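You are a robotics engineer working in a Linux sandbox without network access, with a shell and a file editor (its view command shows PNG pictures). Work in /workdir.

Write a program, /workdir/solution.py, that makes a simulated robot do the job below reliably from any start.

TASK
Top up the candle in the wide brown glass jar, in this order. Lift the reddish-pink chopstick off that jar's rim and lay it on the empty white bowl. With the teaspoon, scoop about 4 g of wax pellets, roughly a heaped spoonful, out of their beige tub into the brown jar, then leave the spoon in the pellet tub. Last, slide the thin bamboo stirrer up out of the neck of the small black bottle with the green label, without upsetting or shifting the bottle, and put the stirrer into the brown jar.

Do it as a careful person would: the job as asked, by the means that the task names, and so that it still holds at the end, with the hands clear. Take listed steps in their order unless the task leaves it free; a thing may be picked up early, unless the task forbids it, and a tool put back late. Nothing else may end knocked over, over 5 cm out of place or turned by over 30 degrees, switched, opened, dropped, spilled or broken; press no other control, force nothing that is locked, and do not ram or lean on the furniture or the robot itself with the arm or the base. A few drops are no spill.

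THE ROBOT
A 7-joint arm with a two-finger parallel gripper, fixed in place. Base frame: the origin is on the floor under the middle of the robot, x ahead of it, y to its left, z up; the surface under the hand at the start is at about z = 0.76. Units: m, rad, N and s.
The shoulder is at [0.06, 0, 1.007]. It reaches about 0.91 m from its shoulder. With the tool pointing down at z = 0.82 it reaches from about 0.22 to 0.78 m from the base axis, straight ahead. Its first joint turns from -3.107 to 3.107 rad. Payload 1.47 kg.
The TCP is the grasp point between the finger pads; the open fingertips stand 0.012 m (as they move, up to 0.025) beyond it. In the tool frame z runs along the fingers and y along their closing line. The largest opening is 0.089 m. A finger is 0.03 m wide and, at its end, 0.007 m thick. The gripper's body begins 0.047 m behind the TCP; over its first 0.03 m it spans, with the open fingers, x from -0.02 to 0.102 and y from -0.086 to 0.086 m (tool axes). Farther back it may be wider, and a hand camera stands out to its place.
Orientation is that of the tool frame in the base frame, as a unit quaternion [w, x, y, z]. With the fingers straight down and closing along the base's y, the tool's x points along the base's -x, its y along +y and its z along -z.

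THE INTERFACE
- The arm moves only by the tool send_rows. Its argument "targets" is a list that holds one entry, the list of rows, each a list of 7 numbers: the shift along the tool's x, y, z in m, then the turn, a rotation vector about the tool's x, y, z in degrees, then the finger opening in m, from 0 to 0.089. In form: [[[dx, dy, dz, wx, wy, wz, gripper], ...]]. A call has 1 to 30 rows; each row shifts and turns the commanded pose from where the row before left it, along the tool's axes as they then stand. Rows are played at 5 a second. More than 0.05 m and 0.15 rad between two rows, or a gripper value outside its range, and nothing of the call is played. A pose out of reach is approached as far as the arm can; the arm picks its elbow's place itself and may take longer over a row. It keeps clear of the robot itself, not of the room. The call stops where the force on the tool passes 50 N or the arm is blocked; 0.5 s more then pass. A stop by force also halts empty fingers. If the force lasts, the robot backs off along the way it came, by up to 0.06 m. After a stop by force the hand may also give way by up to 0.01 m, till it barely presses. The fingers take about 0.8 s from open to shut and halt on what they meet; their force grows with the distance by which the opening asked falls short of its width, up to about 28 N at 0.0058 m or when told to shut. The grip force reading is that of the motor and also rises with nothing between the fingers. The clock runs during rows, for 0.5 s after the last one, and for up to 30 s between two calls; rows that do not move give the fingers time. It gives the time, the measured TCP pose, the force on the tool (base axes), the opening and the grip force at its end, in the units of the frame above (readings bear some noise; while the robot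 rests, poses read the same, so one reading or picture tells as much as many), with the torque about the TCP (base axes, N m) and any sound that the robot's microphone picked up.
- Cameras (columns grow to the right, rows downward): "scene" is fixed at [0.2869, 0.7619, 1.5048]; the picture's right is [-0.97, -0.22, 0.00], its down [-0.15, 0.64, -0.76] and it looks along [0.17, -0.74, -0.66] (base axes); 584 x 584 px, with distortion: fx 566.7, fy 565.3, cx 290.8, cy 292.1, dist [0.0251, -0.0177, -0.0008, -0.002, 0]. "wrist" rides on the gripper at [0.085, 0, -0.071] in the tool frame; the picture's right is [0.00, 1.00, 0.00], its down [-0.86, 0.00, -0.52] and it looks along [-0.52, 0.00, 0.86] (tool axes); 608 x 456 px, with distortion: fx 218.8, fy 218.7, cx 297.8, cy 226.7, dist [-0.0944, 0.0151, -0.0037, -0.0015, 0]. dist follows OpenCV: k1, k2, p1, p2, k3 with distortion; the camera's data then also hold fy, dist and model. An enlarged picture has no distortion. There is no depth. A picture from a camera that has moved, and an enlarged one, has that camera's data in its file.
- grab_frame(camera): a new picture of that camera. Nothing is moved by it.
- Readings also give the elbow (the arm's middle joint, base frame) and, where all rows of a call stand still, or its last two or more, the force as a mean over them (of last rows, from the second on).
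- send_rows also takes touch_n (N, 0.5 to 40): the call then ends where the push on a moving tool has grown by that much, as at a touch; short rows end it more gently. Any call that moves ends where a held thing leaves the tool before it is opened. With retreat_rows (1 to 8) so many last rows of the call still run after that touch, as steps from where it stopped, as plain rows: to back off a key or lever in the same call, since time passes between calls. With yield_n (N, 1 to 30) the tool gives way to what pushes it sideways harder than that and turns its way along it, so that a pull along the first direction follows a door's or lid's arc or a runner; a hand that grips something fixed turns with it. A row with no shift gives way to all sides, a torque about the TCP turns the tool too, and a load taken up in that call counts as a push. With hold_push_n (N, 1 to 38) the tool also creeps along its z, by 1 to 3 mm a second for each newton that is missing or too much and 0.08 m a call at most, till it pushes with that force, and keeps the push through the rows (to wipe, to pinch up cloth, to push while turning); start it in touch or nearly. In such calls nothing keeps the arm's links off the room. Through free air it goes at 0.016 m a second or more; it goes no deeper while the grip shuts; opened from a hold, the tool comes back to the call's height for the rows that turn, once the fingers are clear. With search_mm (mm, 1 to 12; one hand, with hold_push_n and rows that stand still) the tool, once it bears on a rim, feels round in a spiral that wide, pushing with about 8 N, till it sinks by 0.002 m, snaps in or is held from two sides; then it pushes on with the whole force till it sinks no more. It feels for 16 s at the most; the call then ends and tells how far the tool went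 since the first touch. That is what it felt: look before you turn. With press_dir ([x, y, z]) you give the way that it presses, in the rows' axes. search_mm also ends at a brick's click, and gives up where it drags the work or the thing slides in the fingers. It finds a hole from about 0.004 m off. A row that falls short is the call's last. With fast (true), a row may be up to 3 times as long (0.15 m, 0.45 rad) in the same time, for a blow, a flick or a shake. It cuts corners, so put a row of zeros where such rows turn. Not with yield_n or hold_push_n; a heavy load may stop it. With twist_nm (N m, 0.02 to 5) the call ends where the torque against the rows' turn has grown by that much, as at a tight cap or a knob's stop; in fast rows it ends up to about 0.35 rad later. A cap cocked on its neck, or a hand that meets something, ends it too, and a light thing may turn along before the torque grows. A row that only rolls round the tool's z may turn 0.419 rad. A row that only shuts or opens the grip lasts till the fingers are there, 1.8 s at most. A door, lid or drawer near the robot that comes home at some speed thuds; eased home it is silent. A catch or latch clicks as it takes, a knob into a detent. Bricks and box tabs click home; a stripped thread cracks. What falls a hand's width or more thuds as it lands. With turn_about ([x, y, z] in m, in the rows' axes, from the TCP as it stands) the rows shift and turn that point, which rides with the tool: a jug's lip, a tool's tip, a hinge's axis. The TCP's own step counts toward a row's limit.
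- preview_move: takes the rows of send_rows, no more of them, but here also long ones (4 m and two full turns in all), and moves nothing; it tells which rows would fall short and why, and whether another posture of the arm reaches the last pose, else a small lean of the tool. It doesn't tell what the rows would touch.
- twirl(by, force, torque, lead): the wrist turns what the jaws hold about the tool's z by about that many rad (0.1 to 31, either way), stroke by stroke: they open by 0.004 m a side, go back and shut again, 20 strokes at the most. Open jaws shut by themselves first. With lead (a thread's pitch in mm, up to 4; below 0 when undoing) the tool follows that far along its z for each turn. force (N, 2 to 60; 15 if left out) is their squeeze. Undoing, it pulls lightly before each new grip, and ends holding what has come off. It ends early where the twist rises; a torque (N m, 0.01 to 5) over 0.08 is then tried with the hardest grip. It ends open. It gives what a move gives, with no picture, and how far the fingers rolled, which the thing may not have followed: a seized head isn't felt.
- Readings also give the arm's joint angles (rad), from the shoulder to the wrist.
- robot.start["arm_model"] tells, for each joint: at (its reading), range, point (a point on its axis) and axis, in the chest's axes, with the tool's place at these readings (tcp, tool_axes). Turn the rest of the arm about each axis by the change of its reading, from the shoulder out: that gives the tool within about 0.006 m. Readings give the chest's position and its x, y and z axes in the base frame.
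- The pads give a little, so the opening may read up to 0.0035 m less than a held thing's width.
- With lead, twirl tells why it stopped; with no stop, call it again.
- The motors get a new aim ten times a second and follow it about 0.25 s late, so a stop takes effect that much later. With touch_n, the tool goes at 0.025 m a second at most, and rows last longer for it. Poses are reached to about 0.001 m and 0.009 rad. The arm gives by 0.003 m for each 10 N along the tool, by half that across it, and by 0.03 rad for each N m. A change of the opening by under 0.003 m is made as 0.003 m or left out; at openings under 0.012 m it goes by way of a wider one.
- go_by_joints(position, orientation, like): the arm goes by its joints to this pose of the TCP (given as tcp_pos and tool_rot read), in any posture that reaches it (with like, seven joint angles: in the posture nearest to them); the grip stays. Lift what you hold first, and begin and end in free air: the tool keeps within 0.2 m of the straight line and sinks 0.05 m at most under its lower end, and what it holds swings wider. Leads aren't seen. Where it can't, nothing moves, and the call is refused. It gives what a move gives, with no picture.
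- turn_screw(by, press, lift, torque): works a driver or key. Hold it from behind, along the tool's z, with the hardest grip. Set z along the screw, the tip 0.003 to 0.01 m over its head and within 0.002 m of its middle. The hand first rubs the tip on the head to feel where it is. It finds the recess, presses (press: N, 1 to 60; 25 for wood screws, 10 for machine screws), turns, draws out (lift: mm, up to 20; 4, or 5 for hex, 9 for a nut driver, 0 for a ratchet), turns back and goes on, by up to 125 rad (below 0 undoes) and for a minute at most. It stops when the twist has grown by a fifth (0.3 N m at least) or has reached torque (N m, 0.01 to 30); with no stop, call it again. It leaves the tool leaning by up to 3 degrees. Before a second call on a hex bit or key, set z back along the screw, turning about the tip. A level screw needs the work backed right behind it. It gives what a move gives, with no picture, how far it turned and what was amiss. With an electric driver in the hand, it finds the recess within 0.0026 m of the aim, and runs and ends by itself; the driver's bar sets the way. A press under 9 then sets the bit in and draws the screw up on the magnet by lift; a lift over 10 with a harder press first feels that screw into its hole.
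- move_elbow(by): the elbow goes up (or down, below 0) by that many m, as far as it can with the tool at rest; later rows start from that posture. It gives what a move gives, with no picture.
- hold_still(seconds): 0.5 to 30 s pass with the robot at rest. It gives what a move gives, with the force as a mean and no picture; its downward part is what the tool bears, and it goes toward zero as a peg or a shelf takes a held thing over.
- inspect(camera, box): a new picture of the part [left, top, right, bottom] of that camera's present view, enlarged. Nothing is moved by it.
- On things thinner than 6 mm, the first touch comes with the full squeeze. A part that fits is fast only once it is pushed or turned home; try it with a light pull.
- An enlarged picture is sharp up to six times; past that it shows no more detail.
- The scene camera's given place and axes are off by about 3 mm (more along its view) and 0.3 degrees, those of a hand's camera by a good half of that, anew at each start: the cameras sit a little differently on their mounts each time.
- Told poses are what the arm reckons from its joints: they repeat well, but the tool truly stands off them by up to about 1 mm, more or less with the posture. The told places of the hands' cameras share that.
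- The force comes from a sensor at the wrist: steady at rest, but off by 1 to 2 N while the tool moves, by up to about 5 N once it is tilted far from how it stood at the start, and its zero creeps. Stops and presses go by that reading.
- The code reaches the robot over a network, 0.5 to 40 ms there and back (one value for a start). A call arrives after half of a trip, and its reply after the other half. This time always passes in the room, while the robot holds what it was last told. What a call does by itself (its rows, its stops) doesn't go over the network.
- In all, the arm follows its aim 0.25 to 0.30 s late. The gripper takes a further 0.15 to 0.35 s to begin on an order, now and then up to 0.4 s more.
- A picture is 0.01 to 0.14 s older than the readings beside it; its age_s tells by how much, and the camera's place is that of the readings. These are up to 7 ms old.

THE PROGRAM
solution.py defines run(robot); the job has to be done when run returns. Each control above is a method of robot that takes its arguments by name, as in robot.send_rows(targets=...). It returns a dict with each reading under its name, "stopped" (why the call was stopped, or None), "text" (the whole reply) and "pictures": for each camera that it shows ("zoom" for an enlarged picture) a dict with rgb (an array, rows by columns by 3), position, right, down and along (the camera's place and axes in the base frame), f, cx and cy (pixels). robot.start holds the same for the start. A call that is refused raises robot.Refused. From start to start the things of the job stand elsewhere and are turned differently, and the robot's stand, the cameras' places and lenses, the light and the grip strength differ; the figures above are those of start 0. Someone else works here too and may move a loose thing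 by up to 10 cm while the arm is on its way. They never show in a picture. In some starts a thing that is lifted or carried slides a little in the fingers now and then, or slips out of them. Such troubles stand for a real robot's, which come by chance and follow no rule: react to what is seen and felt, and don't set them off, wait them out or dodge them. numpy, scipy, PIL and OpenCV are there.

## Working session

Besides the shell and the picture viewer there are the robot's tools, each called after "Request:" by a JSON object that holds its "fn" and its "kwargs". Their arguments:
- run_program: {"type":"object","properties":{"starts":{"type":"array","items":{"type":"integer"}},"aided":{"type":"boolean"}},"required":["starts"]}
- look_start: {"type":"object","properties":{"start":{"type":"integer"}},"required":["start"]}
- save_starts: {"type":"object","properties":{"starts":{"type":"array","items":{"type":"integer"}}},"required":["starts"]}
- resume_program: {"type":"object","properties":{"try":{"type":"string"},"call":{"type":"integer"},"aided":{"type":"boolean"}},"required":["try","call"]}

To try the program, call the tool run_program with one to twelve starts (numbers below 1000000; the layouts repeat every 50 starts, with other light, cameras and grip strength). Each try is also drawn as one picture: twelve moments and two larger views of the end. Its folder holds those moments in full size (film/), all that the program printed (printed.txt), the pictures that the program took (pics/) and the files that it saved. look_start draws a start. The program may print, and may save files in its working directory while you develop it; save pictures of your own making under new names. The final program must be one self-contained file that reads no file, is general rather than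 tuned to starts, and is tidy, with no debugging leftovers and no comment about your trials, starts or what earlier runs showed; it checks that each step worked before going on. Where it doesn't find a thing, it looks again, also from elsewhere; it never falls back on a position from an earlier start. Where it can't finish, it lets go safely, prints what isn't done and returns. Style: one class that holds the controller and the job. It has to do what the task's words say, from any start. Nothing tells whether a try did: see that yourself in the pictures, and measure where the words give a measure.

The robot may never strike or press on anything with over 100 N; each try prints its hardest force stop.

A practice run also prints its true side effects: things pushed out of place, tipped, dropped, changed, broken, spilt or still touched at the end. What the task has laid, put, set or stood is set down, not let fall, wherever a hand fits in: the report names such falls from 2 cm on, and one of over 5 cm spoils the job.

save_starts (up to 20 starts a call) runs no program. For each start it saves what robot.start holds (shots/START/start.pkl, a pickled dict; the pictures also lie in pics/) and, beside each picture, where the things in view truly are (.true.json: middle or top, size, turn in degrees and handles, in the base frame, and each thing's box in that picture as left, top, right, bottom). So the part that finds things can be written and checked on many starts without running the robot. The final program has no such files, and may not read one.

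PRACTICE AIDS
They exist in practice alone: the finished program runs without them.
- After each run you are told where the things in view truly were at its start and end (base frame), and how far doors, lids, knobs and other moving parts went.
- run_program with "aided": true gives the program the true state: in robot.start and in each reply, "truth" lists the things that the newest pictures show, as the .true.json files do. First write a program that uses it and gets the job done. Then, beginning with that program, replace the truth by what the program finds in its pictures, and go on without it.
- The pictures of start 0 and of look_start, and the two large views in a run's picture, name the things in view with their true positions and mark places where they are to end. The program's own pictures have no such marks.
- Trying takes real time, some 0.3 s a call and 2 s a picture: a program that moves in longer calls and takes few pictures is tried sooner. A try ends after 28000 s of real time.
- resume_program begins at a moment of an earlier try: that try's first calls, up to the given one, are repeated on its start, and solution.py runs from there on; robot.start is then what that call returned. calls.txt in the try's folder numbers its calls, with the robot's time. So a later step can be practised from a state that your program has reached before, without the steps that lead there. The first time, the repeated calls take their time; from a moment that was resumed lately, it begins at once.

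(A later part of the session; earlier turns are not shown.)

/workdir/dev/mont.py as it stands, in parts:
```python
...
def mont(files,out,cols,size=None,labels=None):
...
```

```bash
cd /workdir; cat src/d_job.py; cat dev/watch.py
```

```text
    # ---------------------------------------------------------------- sticks

    def stick_grasps(self, name, holds, spare=()):
        """Yields those of the holds that the hand can come in to."""
        stick = self.sticks[name]
        for hold in holds:
            grasp = stick @ hold
            ready = grasp @ shift(0, 0, -0.06)
            room = self.clearance([ready, grasp], self.hand_points(AJAR), (name, "table", *spare))
            lowest = apply(grasp, self.hand_points(AJAR))[:, 2].min()
            if room > 0.006 and lowest > TABLE - 0.0005 and self.reachable([self.raised(ready), ready, grasp]):
                yield hold

    def pick_stick(self, name, hold, way_out):
        """Takes a stick and draws it away by two shifts, the first one slowly."""
        self.set_grip(AJAR)
        grasp = self.sticks[name] @ hold
        if not self.travel(grasp @ shift(0, 0, -0.06), [grasp] + [shift(way) @ grasp for way in way_out]):
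            raise RuntimeError(f"no posture reaches the {name}")
        for distance, step in ((0.025, 0.005), (0.0, 0.003)):
            self.confirm_stick(name)
            self.creep([self.sticks[name] @ hold @ shift(0, 0, -distance)], step)
        self.take(name, hold)
        grasp = self.pose
        self.move([shift(way_out[0]) @ grasp], 0.004)
        self.move([shift(way_out[1]) @ grasp], 0.015)

    def chopstick_places(self, hold):
        """Yields ways of laying the chopstick across the bowl, as the tool's poses."""
        bowl = self.vessels["bowl"]
        middle = np.clip(hold[0, 3] - 0.085, 0.088, 0.127)
        rest = shift(*bowl, RIM["bowl"] + STICKS["chopstick"][1])
        options = []
        for azimuth, spin in product(range(0, 360, 15), range(-75, 76, 15)):
            stick = rest @ turn("z", azimuth) @ shift(-middle, 0, 0) @ turn("x", spin)
            pose = stick @ hold
            tilt = gap(pose, hand(heading(pose[:3, 0])))[1]
            if tilt < 50:
                crowding = (np.linalg.norm(pose[:2, 3] - self.shoulder[:2])
                            - np.linalg.norm(pose[:2, 3] - self.vessels["jar"]))
                options.append((tilt + 0.1 * gap(pose, self.pose)[1] + 400 * crowding, len(options), stick))
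        for _, _, stick in sorted(options):
            pose, over = stick @ hold, shift(UP * 0.07)
            if (self.clearance([stick], self.shape_of("chopstick"), ("bowl", "chopstick")) > 0.03
                    and self.clearance([over @ pose, pose], self.hand_points(0.018), ("chopstick",)) > 0.004
                    and self.reachable([over @ pose, pose])):
                yield pose

    def pick_chopstick(self):
        stick = self.sticks["chopstick"]
        spots = (0.178, 0.19, 0.037) if stick[2, 3] > TABLE + 0.02 else (0.178, 0.037, 0.16, 0.055)
        options = sorted(product(spots, (0, 15, -15, 30, -30, 42, -42), (0, 15, 30), (0, 1)),
                         key=lambda o: abs(o[1]) + 1.2 * o[2] + 25 * spots.index(o[0]) + 100 * o[3])
        holds = []
        for spot, spin, lean, away in options:
            depth = np.clip(TABLE + FINGER_TIP - apply(stick, (spot, 0, 0))[2], 0.015, 0.022)
            holds.append(shift(spot, 0, 0) @ turn("x", spin)
                         @ hand(180 * ((spot > 0.1) != away), lean) @ shift(0, 0, -depth))
        for hold in self.stick_grasps("chopstick", holds):
            if next(self.chopstick_places(hold), None) is not None:
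                grasp = stick @ hold
                lift = max(0.03, TABLE + 0.15 - stick[2, 3])
                if self.reachable([grasp, shift(UP * lift) @ grasp]):
                    return self.pick_stick("chopstick", hold, [UP * 0.012, UP * lift])
        raise RuntimeError("the chopstick can't be reached")

    def carry(self, options):
        """Takes what is held to the first of these lists of poses that the arm can go through."""
        for poses in options:
            level = shift(UP * max(0.0, self.pose[2, 3] - poses[0][2, 3])) @ poses[0]
            if self.follow(self.joints(), [level, *poses]) is not None and self.can_move([level, *poses]):
                self.move([level, poses[0]], 0.02, 5.0)
                return poses
            if self.travel(poses[0], poses[1:]):
                return poses
        raise RuntimeError(f"there is no way to take the {self.held} there")

    def lay_chopstick(self):
        for _ in range(5):
            poses = self.carry([shift(UP * 0.07) @ pose, pose] for pose in self.chopstick_places(self.hold))
            if self.has_moved("bowl"):
                continue
            self.creep([shift(UP * 0.015) @ poses[-1]])
            if self.has_moved("bowl"):
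                self.move(poses[:1])
                continue
            self.touch_down(shift(UP * -0.001) @ poses[-1], 0.0015, 1.0)
            self.sticks["chopstick"] = self.pose @ inverse(self.hold)
            self.release()
            self.move([self.pose @ shift(0, 0, -0.03)], 0.006)
            return
        raise RuntimeError("the chopstick couldn't be lined up with the bowl")

    def chopstick_on_bowl(self):
        ends = apply(self.sticks["chopstick"], self.shape_of("chopstick")[[0, -1]])
        bowl = apply(inverse(self.sticks["chopstick"]), (*self.vessels["bowl"], RIM["bowl"]))
        return abs(bowl[1]) < 0.04 and 0.055 < bowl[0] < 0.16 and np.abs(ends[:, 2] - RIM["bowl"]).max() < 0.015

    def move_chopstick(self):
        if not self.held:
            for name in ("tub", "bowl", "jar"):
                self.find(name)
            self.seen.setdefault("chopstick", self.vessels["jar"])
            self.find("chopstick")
            if self.chopstick_on_bowl():
                return
            self.pick_chopstick()
        self.lay_chopstick()
        self.seen["chopstick"] = self.vessels["bowl"]
        self.find("bowl")
        self.find("chopstick")
        if not self.chopstick_on_bowl():
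            raise RuntimeError("the chopstick doesn't lie on the bowl")

    # ---------------------------------------------------------------- the spoon

    def pick_spoon(self):
        self.set_grip(AJAR)
        for lean in (5, 0, 10, 15, -5):
            heel = 0.016 * np.sin(np.radians(abs(lean)))
            hold = shift(SPOON_GRIP, 0, heel - SPOON_BRIM) @ hand(0, lean) @ shift(0, 0, -FINGER_TIP)
            grasp = self.spoon @ hold
            ready = shift(UP * 0.07) @ grasp
            if (self.clearance([ready, grasp], self.hand_points(AJAR), ("table",)) > 0.004
                    and self.travel(ready, [grasp])):
                break
        else:
            raise RuntimeError("the spoon can't be reached")
        self.confirm_spoon()
        self.creep([shift(UP * 0.012) @ self.spoon @ hold])
        self.confirm_spoon()
        grasp = self.spoon @ hold
        self.move([shift(UP * 0.006) @ grasp], 0.004)
        if not self.move([shift(UP * -0.006) @ grasp], 0.0015, touch=2.0):
            raise RuntimeError("the fingers didn't find the table")
        self.move([shift(UP * 0.0005) @ self.pose])
        self.take("spoon", shift(UP * 0.0005) @ hold)
        self.move([shift(UP * 0.01) @ self.pose], 0.004)
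        self.move([shift(UP * 0.11) @ self.pose], 0.02)
        self.has_slid()

    def in_tub(self, azimuth, stations):
        """The spoon's poses at stations (forward of the tub's middle, over its rim, pitch)."""
        tub = shift(*self.vessels["tub"], RIM["tub"]) @ turn("z", azimuth)
        return [tub @ shift(ahead, 0, height) @ turn("y", pitch) for ahead, height, pitch in stations]

    def over_jar(self, azimuth, swing, side):
        """The spoon's poses for tipping it out over the jar's middle, clear above the wick."""
        middle = shift(*self.vessels["jar"], TABLE + WICK[-1][1] + 0.019)
        stations = ((0, 0, 0), (0.2, 10, 22), (0.5, 25, 48), (0.8, 40, 72), (1, 50, 92))
        return [middle @ turn("z", azimuth + share * swing) @ turn("y", pitch) @ turn("x", side * roll)
                @ shift(-0.005, side * 0.005, 0) for share, pitch, roll in stations]

    def holding(self, poses):
        return [pose @ self.hold for pose in poses]

    def spoon_routes(self):
        """Yields (azimuth in the tub, way of tipping) that suit the arm, the easiest first."""
        outward = self.outward(self.vessels["jar"])
        tips = [(outward - side * off, -side * swing, side)
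                for off, swing, side in product((15, 35, 55, 80), (0, 30), (1, -1))]
        options = sorted(product(tips, (0, 25, -25, 50, -50, 80, -80, 110, -110, 140, -140)),
                         key=lambda o: abs(o[1]) + abs(o[0][1]) + 1.5 * abs(abs(o[0][0] + o[0][1] - outward) - 55))
        shape, good = self.hand_points(0.008), {}
        for tip, change in options:
            azimuth = tip[0] + change
            pour, scoop = self.holding(self.over_jar(*tip)), self.holding(self.in_tub(azimuth, SCOOP))
            if tip not in good:
                good[tip] = self.clearance(pour, shape) > 0.012 and self.reachable(pour)
            if good[tip] and self.clearance(scoop, shape, ("tub",)) > 0.012 and self.reachable(scoop + pour):
                yield azimuth, tip

    def move_spoon(self, poses, step, angle):
        self.move(self.holding(subdivide([self.pose @ inverse(self.hold)] + poses, step, angle)))

    def glide(self, goal):
        """Takes the spoon to a pose, starting and stopping softly."""
        start = self.pose @ inverse(self.hold)
        distance, angle = gap(start, goal)
        shares = np.linspace(0, 1, int(np.clip(max(distance / 0.008, angle / 2.5), 6, 30)) + 1)[1:]
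        self.move(self.holding([blend(start, goal, s * s * (3 - 2 * s)) for s in shares]), 0.045, 8.4)

    def scoop(self):
        """Fills the spoon; returns the way of tipping it that the arm can reach from here."""
        for _ in range(6):
            for azimuth, tip in self.spoon_routes():
                route = self.holding(self.in_tub(azimuth, SCOOP) + self.over_jar(*tip))
                if self.travel(route[0], route[1:]):
                    break
            else:
                raise RuntimeError("there is no way from the tub to the jar")
            if self.has_slid() or self.has_moved("tub"):
                continue
            stations, empty = self.in_tub(azimuth, SCOOP), self.spoon_roughness()
            self.move_spoon(stations[1:2], 0.012, 5.0)
            self.move_spoon(stations[2:], 0.004, 2.5)
            if self.spoon_roughness() > 1.7 * empty:
                return tip
        raise RuntimeError("the spoon didn't fill")

    def pour(self, tip):
        for _ in range(5):
            self.glide(self.over_jar(*tip)[0])
            if not self.has_moved("jar"):
                break
        stations, full = self.over_jar(*tip), self.spoon_roughness()
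        self.move_spoon(stations[1:], 0.01, 3.0)
        self.poured = True
        self.robot.hold_still(seconds=1.0)
        self.move_spoon(stations[-2::-1], 0.02, 7.0)
        if self.spoon_roughness() > 0.75 * full:
            raise RuntimeError("the pellets stayed in the spoon")

    def add_pellets(self):
        if not self.held:
            for name in ("jar", "tub", "spoon"):
                self.find(name)
            self.pick_spoon()
        self.pour(self.scoop())

    def leave_spoon(self):
        now = heading((self.pose @ inverse(self.hold))[:3, 0])
        for _ in range(5):
            routes = (self.holding(self.in_tub(now + change, REST))
                      for change in sorted(range(-165, 181, 15), key=abs))
            poses = self.carry(route for route in routes if self.reachable(route)
                               and self.clearance(route, self.hand_points(0.018), ("tub",)) > 0.01)
            if self.has_slid() or self.has_moved("tub"):
                continue
            self.move(poses[1:2], 0.012, 5.0)
            self.move(poses[2:], 0.003, 2.0, touch=2.0)
            self.release()
            self.move([self.pose @ shift(0, 0, -0.06)], 0.008)
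            self.find("tub")
            return
        raise RuntimeError("the spoon couldn't be lined up with the tub")

    # ---------------------------------------------------------------- the stirrer

    def stirrer_places(self, hold):
        """Yields ways of standing the stirrer in the jar, beside the wick and leaning toward the rim."""
        jar = shift(*self.vessels["jar"], TABLE)
        wish = turn("z", self.outward(self.vessels["jar"])) @ hand(0, 35)
        options = []
        for azimuth, spin in product(range(0, 360, 20), range(0, 360, 20)):
            lean = turn("y", -60) @ turn("x", spin) @ hold
            options.append((gap(turn("z", azimuth) @ lean, wish)[1], azimuth, spin, lean))
        for (_, azimuth, _, lean), side in product(sorted(options)[:80], (0.018, -0.018)):
            poses = [jar @ turn("z", azimuth) @ shift(ahead, side, height) @ lean
                     for ahead, height in ((0.0, 0.125), (0.0, 0.08), (-0.024, 0.006))]
            if (self.clearance(poses, self.hand_points(0.018), ("stirrer",)) > 0.007
                    and self.reachable([self.raised(poses[0]), *poses])):
                yield poses

    def pick_stirrer(self):
        """Grips the stirrer a little more upright than it leans, which frees it from the neck."""
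        leaning = self.sticks["stirrer"]
        direction = leaning[:3, 0]
        stick = along(leaning[:3, 3], unit(direction + 0.25 * (UP - direction)))
        wish = turn("z", self.outward(stick[:3, 3])) @ hand(0, 35)
        holds = [shift(0.132, 0, 0) @ turn("x", spin) @ hand(0, -lean) @ shift(0, 0, -0.012)
                 for spin, lean in product(range(0, 360, 10), (55, 45, 35, 25))]
        holds = sorted(holds, key=lambda hold: gap(stick @ hold, wish)[1])[:60]
        shown = inverse(leaning) @ stick
        for hold in self.stick_grasps("stirrer", [shown @ hold for hold in holds]):
            grasp = leaning @ hold
            way_out = [stick[:3, 0] * 0.07, stick[:3, 0] * 0.07 + UP * 0.06]
            if (self.reachable([grasp] + [shift(way) @ grasp for way in way_out])
                    and next(self.stirrer_places(inverse(shown) @ hold), None)):
                self.pick_stick("stirrer", hold, way_out)
                self.hold = inverse(shown) @ hold
                return
        raise RuntimeError("the stirrer can't be reached")

    def put_stirrer(self):
        for _ in range(5):
            poses = self.carry(self.stirrer_places(self.hold))
            if self.has_moved("jar"):
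                continue
            self.creep(poses[1:2])
            self.touch_down(poses[2], 0.004, 2.0)
            self.sticks["stirrer"] = self.pose @ inverse(self.hold)
            self.release()
            self.robot.hold_still(seconds=0.5)
            self.move([self.pose @ shift(0, 0, -0.05)], 0.006)
            return
        raise RuntimeError("the stirrer couldn't be lined up with the jar")

    def move_stirrer(self):
        if not self.held:
            self.find("jar")
            self.find("stirrer")
            self.pick_stirrer()
        self.put_stirrer()
        self.find("jar")
        if not self.measure_stick("stirrer", self.vessels["jar"]):
            print("stirrer unseen")

    # ---------------------------------------------------------------- the job

    def back_off(self):
        if not self.held:
            self.set_grip(AJAR)
        self.move([self.pose @ shift(0, 0, -0.05)], 0.01)

    def run(self):
        steps = [("lay the chopstick on the bowl", self.move_chopstick),
                 ("spoon the pellets into the jar", self.add_pellets),
                 ("leave the spoon in the tub", self.leave_spoon),
                 ("put the stirrer into the jar", self.move_stirrer)]
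        for index, (task, step) in enumerate(steps):
            for _ in range(4):
                try:
                    step()
                    break
                except (RuntimeError, self.robot.Refused) as trouble:
                    print(f"Trying to {task}: {trouble}.")
                    self.back_off()
            else:
                print("Not done: " + "; ".join(task for task, _ in steps[index:]) + ".")
                return
        print("The job is done.")


_CJ=CandleJob
class Watch(_CJ):
    """unaided job; with aided runs prints errors against the truth"""
    def find(self,name):
        self.robot.tag='find '+name; n0=self.robot.n; _CJ.find(self,name); self.robot.tag=''
        t=self.robot.truth.get(name); msg=''
        if t:
            c=np.array(t['centre'])
            if name in RINGS: e=self.vessels[name]-c[:2]
            elif name=='spoon': e=apply(self.spoon,(-0.047,0,0))[:2]-c[:2]
            else: e=apply(self.sticks[name],(STICKS[name][0]/2,0,0))-c
            msg=f'err {np.round(e*1000,1)}'
            if np.linalg.norm(e)<0.003 and self.robot.n-n0<=(8 if name in STICKS else 4): return
        if t or self.robot.n-n0>8: print(f'   [{self.robot.n}] find {name} {self.robot.n-n0} calls {msg}')
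    def has_moved(self,name):
        self.robot.tag='moved '+name; old=self.vessels[name]; r=_CJ.has_moved(self,name); self.robot.tag=''
        if r: print(f'   [{self.robot.n}] has_moved {name} {np.round((self.vessels[name]-old)*1000)}')
        return r
    def has_slid(self):
        self.robot.tag='hold spoon'; old=self.hold; r=_CJ.has_slid(self); self.robot.tag=''
        if r: print(f'   [{self.robot.n}] slid {np.round(gap(old,self.hold),4)}')
        return r
    def spoon_roughness(self):
        self.robot.tag='load'; r=_CJ.spoon_roughness(self); self.robot.tag=''; self.rough=getattr(self,'rough',[])+[round(float(r),3)]; return r
    def confirm_stick(self,name):
        self.robot.tag='confirm '+name; _CJ.confirm_stick(self,name); self.robot.tag=''
    def confirm_spoon(self):
        self.robot.tag='confirm spoon'; _CJ.confirm_spoon(self); self.robot.tag=''
    def move_stirrer(self):
        if not hasattr(self,'counted'):
            self.counted=1; self.robot.tag='count0'; self.view_of((*self.vessels['jar'],TABLE),0.33); p=develop(self.robot.last['pictures']['wrist'])
            u,v=project(p,np.array([[*self.vessels['jar'],TABLE]])); u,v=int(u[0]),int(v[0]); self.robot.tag='count'
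            self.robot.inspect(camera='wrist',box=[u-52,max(0,v-39),u+52,v+39]); self.robot.tag=''
        _CJ.move_stirrer(self)
def run(robot):
    spy=Spy(robot); job=Watch(spy); spy.job=job
    job.run(); print('rough',getattr(job,'rough',None),'calls',spy.n,'cpu',round(time.process_time()))
```

```bash
cd /workdir; cat dev/aided.py | head -80; ls runs; ls runs/017_start11/pics | head -5; ls runs/017_start11 | head -30
```

```text
import json, time
NAMES={'amber candle jar':'jar','bamboo stirrer':'stirrer','oil bottle':'bottle','rosewood chopstick':'chopstick','teaspoon':'spoon','wax pellet tub':'tub','weighing bowl':'bowl'}
class Spy:
    """logs calls and truth"""
    def __init__(s,robot):
        s.r=robot; s.start=robot.start; s.Refused=robot.Refused; s.truth={}; s.log=open('log.jsonl','w'); s.n=0; s.tag=''; s.job=None; s.seen={}; s.was={}; s.note('start',robot.start)
    def note(s,what,rep):
        for t in rep.get('truth') or []:
            if t['name'] in NAMES:
                n=NAMES[t['name']]; old=s.truth.get(n); s.truth[n]=t
                held=s.job.held if s.job else None
                if n==held: s.was[n]=s.n+3
                if old and n!=held and np.linalg.norm(np.subtract(old['centre'],t['centre']))>(0.004 if n in('jar','bowl','tub','bottle') else 0.014) and abs(s.n-s.seen.get(n,-9))<1000 and s.was.get(n,-9)<s.seen.get(n,0):
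                    print(f"   [{s.n}] MOVED {n} {old['centre']} {old['yaw']} -> {t['centre']} {t['yaw']} tilt {t['tilt']} tcp {rep.get('tcp_pos')}")
                s.seen[n]=s.n
        pics={k:{a:(b.tolist() if hasattr(b,'tolist') else b) for a,b in p.items() if a!='rgb'} for k,p in (rep.get('pictures') or {}).items()}
        s.log.write(json.dumps(dict(n=s.n,what=what,tag=s.tag,held=s.job.held if s.job else None,truth=s.truth,fresh=[k for k,v in s.seen.items() if v==s.n],pics=pics,**{k:rep.get(k) for k in ('time_s','tcp_pos','tool_rot','opening','stopped','joint angles','contact_force')}))+'\n'); s.log.flush()
        for k,p in (rep.get('pictures') or {}).items():
            if what!='start': cv2.imwrite(f'v{s.n:03d}_{k}.png',p['rgb'][...,::-1])
    def __getattr__(s,a):
        def f(**kw):
            s.n+=1
            try: rep=getattr(s.r,a)(**kw)
            except s.r.Refused as e:
                print(f'   [{s.n}] {a} refused: {e}'); raise
            if rep.get('stopped') and 'as was asked' not in rep['stopped']: print(f'   [{s.n}] stopped: {rep["stopped"][:90]}')
            if a=='preview_move' and 'would fall short' in rep: print(f'   [{s.n}] preview: {rep["text"][:200]}')
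            s.note(a,rep); s.last=rep; return rep
        return f
004_start0
005_start0
006_start0
007_start0
008_start0
009_start0
010_start0
010_start1
010_start7
011_start0
012_start0
013_start16
013_start2
013_start3
013_start4
013_start5
013_start6
013_start8
013_start9
014_start8
015_start8
016_start8
017_start10
017_start11
000_scene.json
000_scene.png
000_wrist.json
000_wrist.png
002_wrist.json
calls.txt
film
film.png
log.jsonl
pics
printed.txt
solution.py
v002_wrist.png
v004_wrist.png
v006_wrist.png
v008_wrist.png
v010_wrist.png
v012_wrist.png
v017_wrist.png
v019_wrist.png
v026_wrist.png
v028_wrist.png
v035_wrist.png
v037_wrist.png
v039_wrist.png
v041_wrist.png
v043_wrist.png
v045_wrist.png
v050_wrist.png
v052_wrist.png
v059_wrist.png
v064_wrist.png
v069_wrist.png
v070_wrist.png
v071_wrist.png
```

```bash
cd /workdir; cat dev/x2.py | head -50; cat dev/mont.py; cat dev/data.py; grep -h MOVED runs/01[0-7]*/printed.txt | cut -c1-200; python3 - <<'E'
import json
for l in open('runs/017_start11/log.jsonl'):
    d=json.loads(l)
    if d['pics']: print(d['n'],d['tag'],d['held'],end=' | ')
E
```

```text
def run(robot):
    job=resume(robot,8); job.grip=AJAR; r=job.robot
    def st(tag):
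        r.grab_frame(camera='wrist'); t=r.truth['spoon']; print(tag,t['centre'],t['yaw'],t['tilt'],job.reading['opening']); return job.true('spoon')
    def hold(u,lean=5): return shift(u,0,0.016*np.sin(np.radians(abs(lean)))-SPOON_BRIM)@hand(0,lean)@shift(0,0,-FINGER_TIP)
    def grasp(u,lean=5):
        s=st('before'); job.set_grip(AJAR); g=s@hold(u,lean); job.move([shift(UP*0.03)@g,shift(UP*0.006)@g],0.01)
        job.move([shift(UP*-0.006)@g],0.0015,touch=2.0); job.move([shift(UP*0.0005)@job.pose]); job.set_grip(0.0); st(f'shut {u}'); g=job.pose
        job.move([shift(UP*0.03)@g],0.005); r.hold_still(seconds=8); job.set_grip(0.0); st('lifted'); return g
    def put(g,h=0.0):
        job.move([shift(UP*h)@g],0.005); job.set_grip(0.018); r.hold_still(seconds=1); job.move([shift(UP*(0.04+h))@g],0.01); st(f'put {h}')
    s=st('start'); job.move([shift(UP*0.03)@job.pose])
    put(grasp(-0.042))
    put(grasp(-0.052))
    s=st('press'); job.set_grip(0.0); g=s@hold(-0.104,0); job.move([shift(UP*0.03)@g,shift(UP*0.010)@g],0.01)
    job.move([shift(UP*-0.004)@g],0.0015,touch=3.0); st('pressed'); job.move([shift(UP*0.03)@g],0.004); r.hold_still(seconds=2); st('after press')
    put(grasp(-0.064))
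    put(grasp(-0.064),0.02)
    put(grasp(-0.064),0.06)
    put(grasp(-0.064),0.12)
import sys
from PIL import Image, ImageDraw
def mont(files,out,cols,size=None,labels=None):
    ims=[Image.open(f).convert('RGB') for f in files]
    if size: ims=[i.resize((size,int(size*i.height/i.width)),Image.LANCZOS) for i in ims]
    w=max(i.width for i in ims);h=max(i.height for i in ims)
    rows=(len(ims)+cols-1)//cols
    M=Image.new('RGB',(w*cols,h*rows))
    d=ImageDraw.Draw(M)
    for k,i in enumerate(ims):
        M.paste(i,((k%cols)*w,(k//cols)*h))
        d.text(((k%cols)*w+3,(k//cols)*h+3),labels[k] if labels else files[k][-28:],fill=(255,0,255))
    M.save(out)
if __name__=='__main__':
    mont(sys.argv[4:],sys.argv[1],int(sys.argv[2]),int(sys.argv[3]) or None)
import json,glob,os,numpy as np,cv2
def pictures(pattern,tags=None):
    """yields (label, picture dict, log entry with the latest pose)"""
    for d in sorted(glob.glob('/workdir/runs/'+pattern)):
        if not os.path.exists(d+'/log.jsonl'): continue
        last={}
        for l in open(d+'/log.jsonl'):
            e=json.loads(l)
            if e['tcp_pos']: last={k:e[k] for k in('tcp_pos','tool_rot','opening')}
            if e['what']=='start': continue
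            for k,p in e['pics'].items():
                if tags and not any(e['tag'].startswith(t) for t in tags): continue
                f=f"{d}/v{e['n']:03d}_{k}.png"; p=dict(p); p['rgb']=cv2.imread(f)[...,::-1].copy(); p['file']=f
                yield f"{os.path.basename(d)}:{e['n']}",p,{**e,**last}
   [95] MOVED stirrer [0.592, -0.046, 0.824] 37.0 -> [0.597, -0.045, 0.813] 29.0 tilt 45 tcp [0.5546, -0.0718, 0.873]
   [95] MOVED stirrer [0.319, 0.723, 0.827] 159.0 -> [0.313, 0.726, 0.819] 161.0 tilt 46 tcp [0.353, 0.703, 0.8771]
   [97] MOVED stirrer [0.313, 0.726, 0.819] 162.0 -> [0.316, 0.718, 0.812] 156.0 tilt 38 tcp [0.3587, 0.6635, 0.9086]
   [23] MOVED chopstick [0.685, -0.488, 0.824] 75.0 -> [0.686, -0.488, 0.82] 75.0 tilt 0 tcp [0.6985, -0.4195, 0.8391]
   [73] MOVED spoon [0.381, -0.317, 0.839] 23.0 -> [0.378, -0.319, 0.837] 22.0 tilt 30 tcp [0.3738, -0.3194, 0.8673]
   [99] MOVED stirrer [0.592, -0.416, 0.882] 60.0 -> [0.607, -0.363, 0.815] 64.0 tilt 34 tcp [0.5672, -0.4483, 0.9342]
   [100] MOVED stirrer [0.607, -0.363, 0.815] 64.0 -> [0.608, -0.361, 0.811] 65.0 tilt 36 tcp [0.5672, -0.4483, 0.9342]
   [44] MOVED spoon [0.446, 0.024, 0.767] -99.0 -> [0.461, -0.036, 0.767] -98.0 tilt 13 tcp [0.4492, 0.0428, 0.7989]
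   [10] MOVED spoon [0.461, -0.036, 0.767] -99.0 -> [0.46, -0.036, 0.798] -100.0 tilt 10 tcp [0.4603, -0.0388, 0.817]
   [14] MOVED spoon [0.46, -0.036, 0.798] -100.0 -> [0.461, -0.037, 0.767] -100.0 tilt 11 tcp [0.4614, -0.0393, 0.7867]
   [26] MOVED spoon [0.461, -0.037, 0.767] -101.0 -> [0.461, -0.037, 0.798] -101.0 tilt 7 tcp [0.4626, -0.0301, 0.8175]
   [30] MOVED spoon [0.461, -0.037, 0.798] -101.0 -> [0.461, -0.037, 0.768] -101.0 tilt 7 tcp [0.4627, -0.0304, 0.7866]
   [50] MOVED spoon [0.46, -0.037, 0.767] -101.0 -> [0.46, -0.036, 0.798] -101.0 tilt 5 tcp [0.4637, -0.0169, 0.8172]
   [54] MOVED spoon [0.46, -0.036, 0.798] -101.0 -> [0.46, -0.036, 0.767] -101.0 tilt 4 tcp [0.4637, -0.0169, 0.7863]
   [66] MOVED spoon [0.46, -0.036, 0.767] -101.0 -> [0.46, -0.035, 0.798] -101.0 tilt 1 tcp [0.4635, -0.0177, 0.8169]
   [71] MOVED spoon [0.46, -0.036, 0.788] -101.0 -> [0.461, -0.034, 0.767] -102.0 tilt 0 tcp [0.4635, -0.0186, 0.8067]
   [82] MOVED spoon [0.462, -0.034, 0.767] -103.0 -> [0.461, -0.034, 0.798] -102.0 tilt 2 tcp [0.4655, -0.0155, 0.8171]
   [86] MOVED spoon [0.461, -0.034, 0.798] -102.0 -> [0.462, -0.034, 0.828] -102.0 tilt 2 tcp [0.4655, -0.0153, 0.8469]
   [87] MOVED spoon [0.462, -0.034, 0.828] -102.0 -> [0.467, -0.011, 0.767] -102.0 tilt 13 tcp [0.4658, -0.0153, 0.8467]
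   [98] MOVED spoon [0.466, -0.011, 0.767] -104.0 -> [0.467, -0.011, 0.798] -104.0 tilt 13 tcp [0.471, 0.0083, 0.8172]
   [102] MOVED spoon [0.466, -0.011, 0.798] -104.0 -> [0.466, -0.01, 0.888] -104.0 tilt 13 tcp [0.4709, 0.0095, 0.9077]
   [103] MOVED spoon [0.466, -0.01, 0.888] -104.0 -> [0.421, 0.05, 0.768] -122.0 tilt 176 tcp [0.4707, 0.0084, 0.9077]
0  None | 2 find tub None | 4 find tub None | 6 find bowl None | 8 find jar None | 10 find chopstick None | 12 find chopstick None | 17 confirm chopstick None | 19 confirm chopstick None | 26 moved bowl chopstick | 28 moved bowl chopstick | 35 find bowl None | 37 find chopstick None | 39 find chopstick None | 41 find jar None | 43 find tub None | 45 find spoon None | 50 confirm spoon None | 52 confirm spoon None | 59 hold spoon spoon | 64 hold spoon spoon | 69 hold spoon spoon | 70 moved tub spoon | 71 load spoon | 75 load spoon | 77 moved jar spoon | 78 load spoon | 83 load spoon | 86 hold spoon spoon | 87 moved tub spoon | 94 find tub None | 96 count0 None | 97 count None | 99 find jar None | 101 find stirrer None | 103 find stirrer None | 105 find stirrer None | 110 confirm stirrer None | 112 confirm stirrer None | 119 moved jar stirrer | 127 find jar None | 129  None | 131  None | 
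```

```bash
cd /workdir; python3 - <<'E'
import sys; sys.path.insert(0,'dev')
from mont import mont
d='runs/017_start11/'
mont([d+'v094_wrist.png',d+'v097_zoom.png',d+'v129_wrist.png',d+'v131_wrist.png'],'dev/m1.png',2,608)
E
```

```text
(no output)
```

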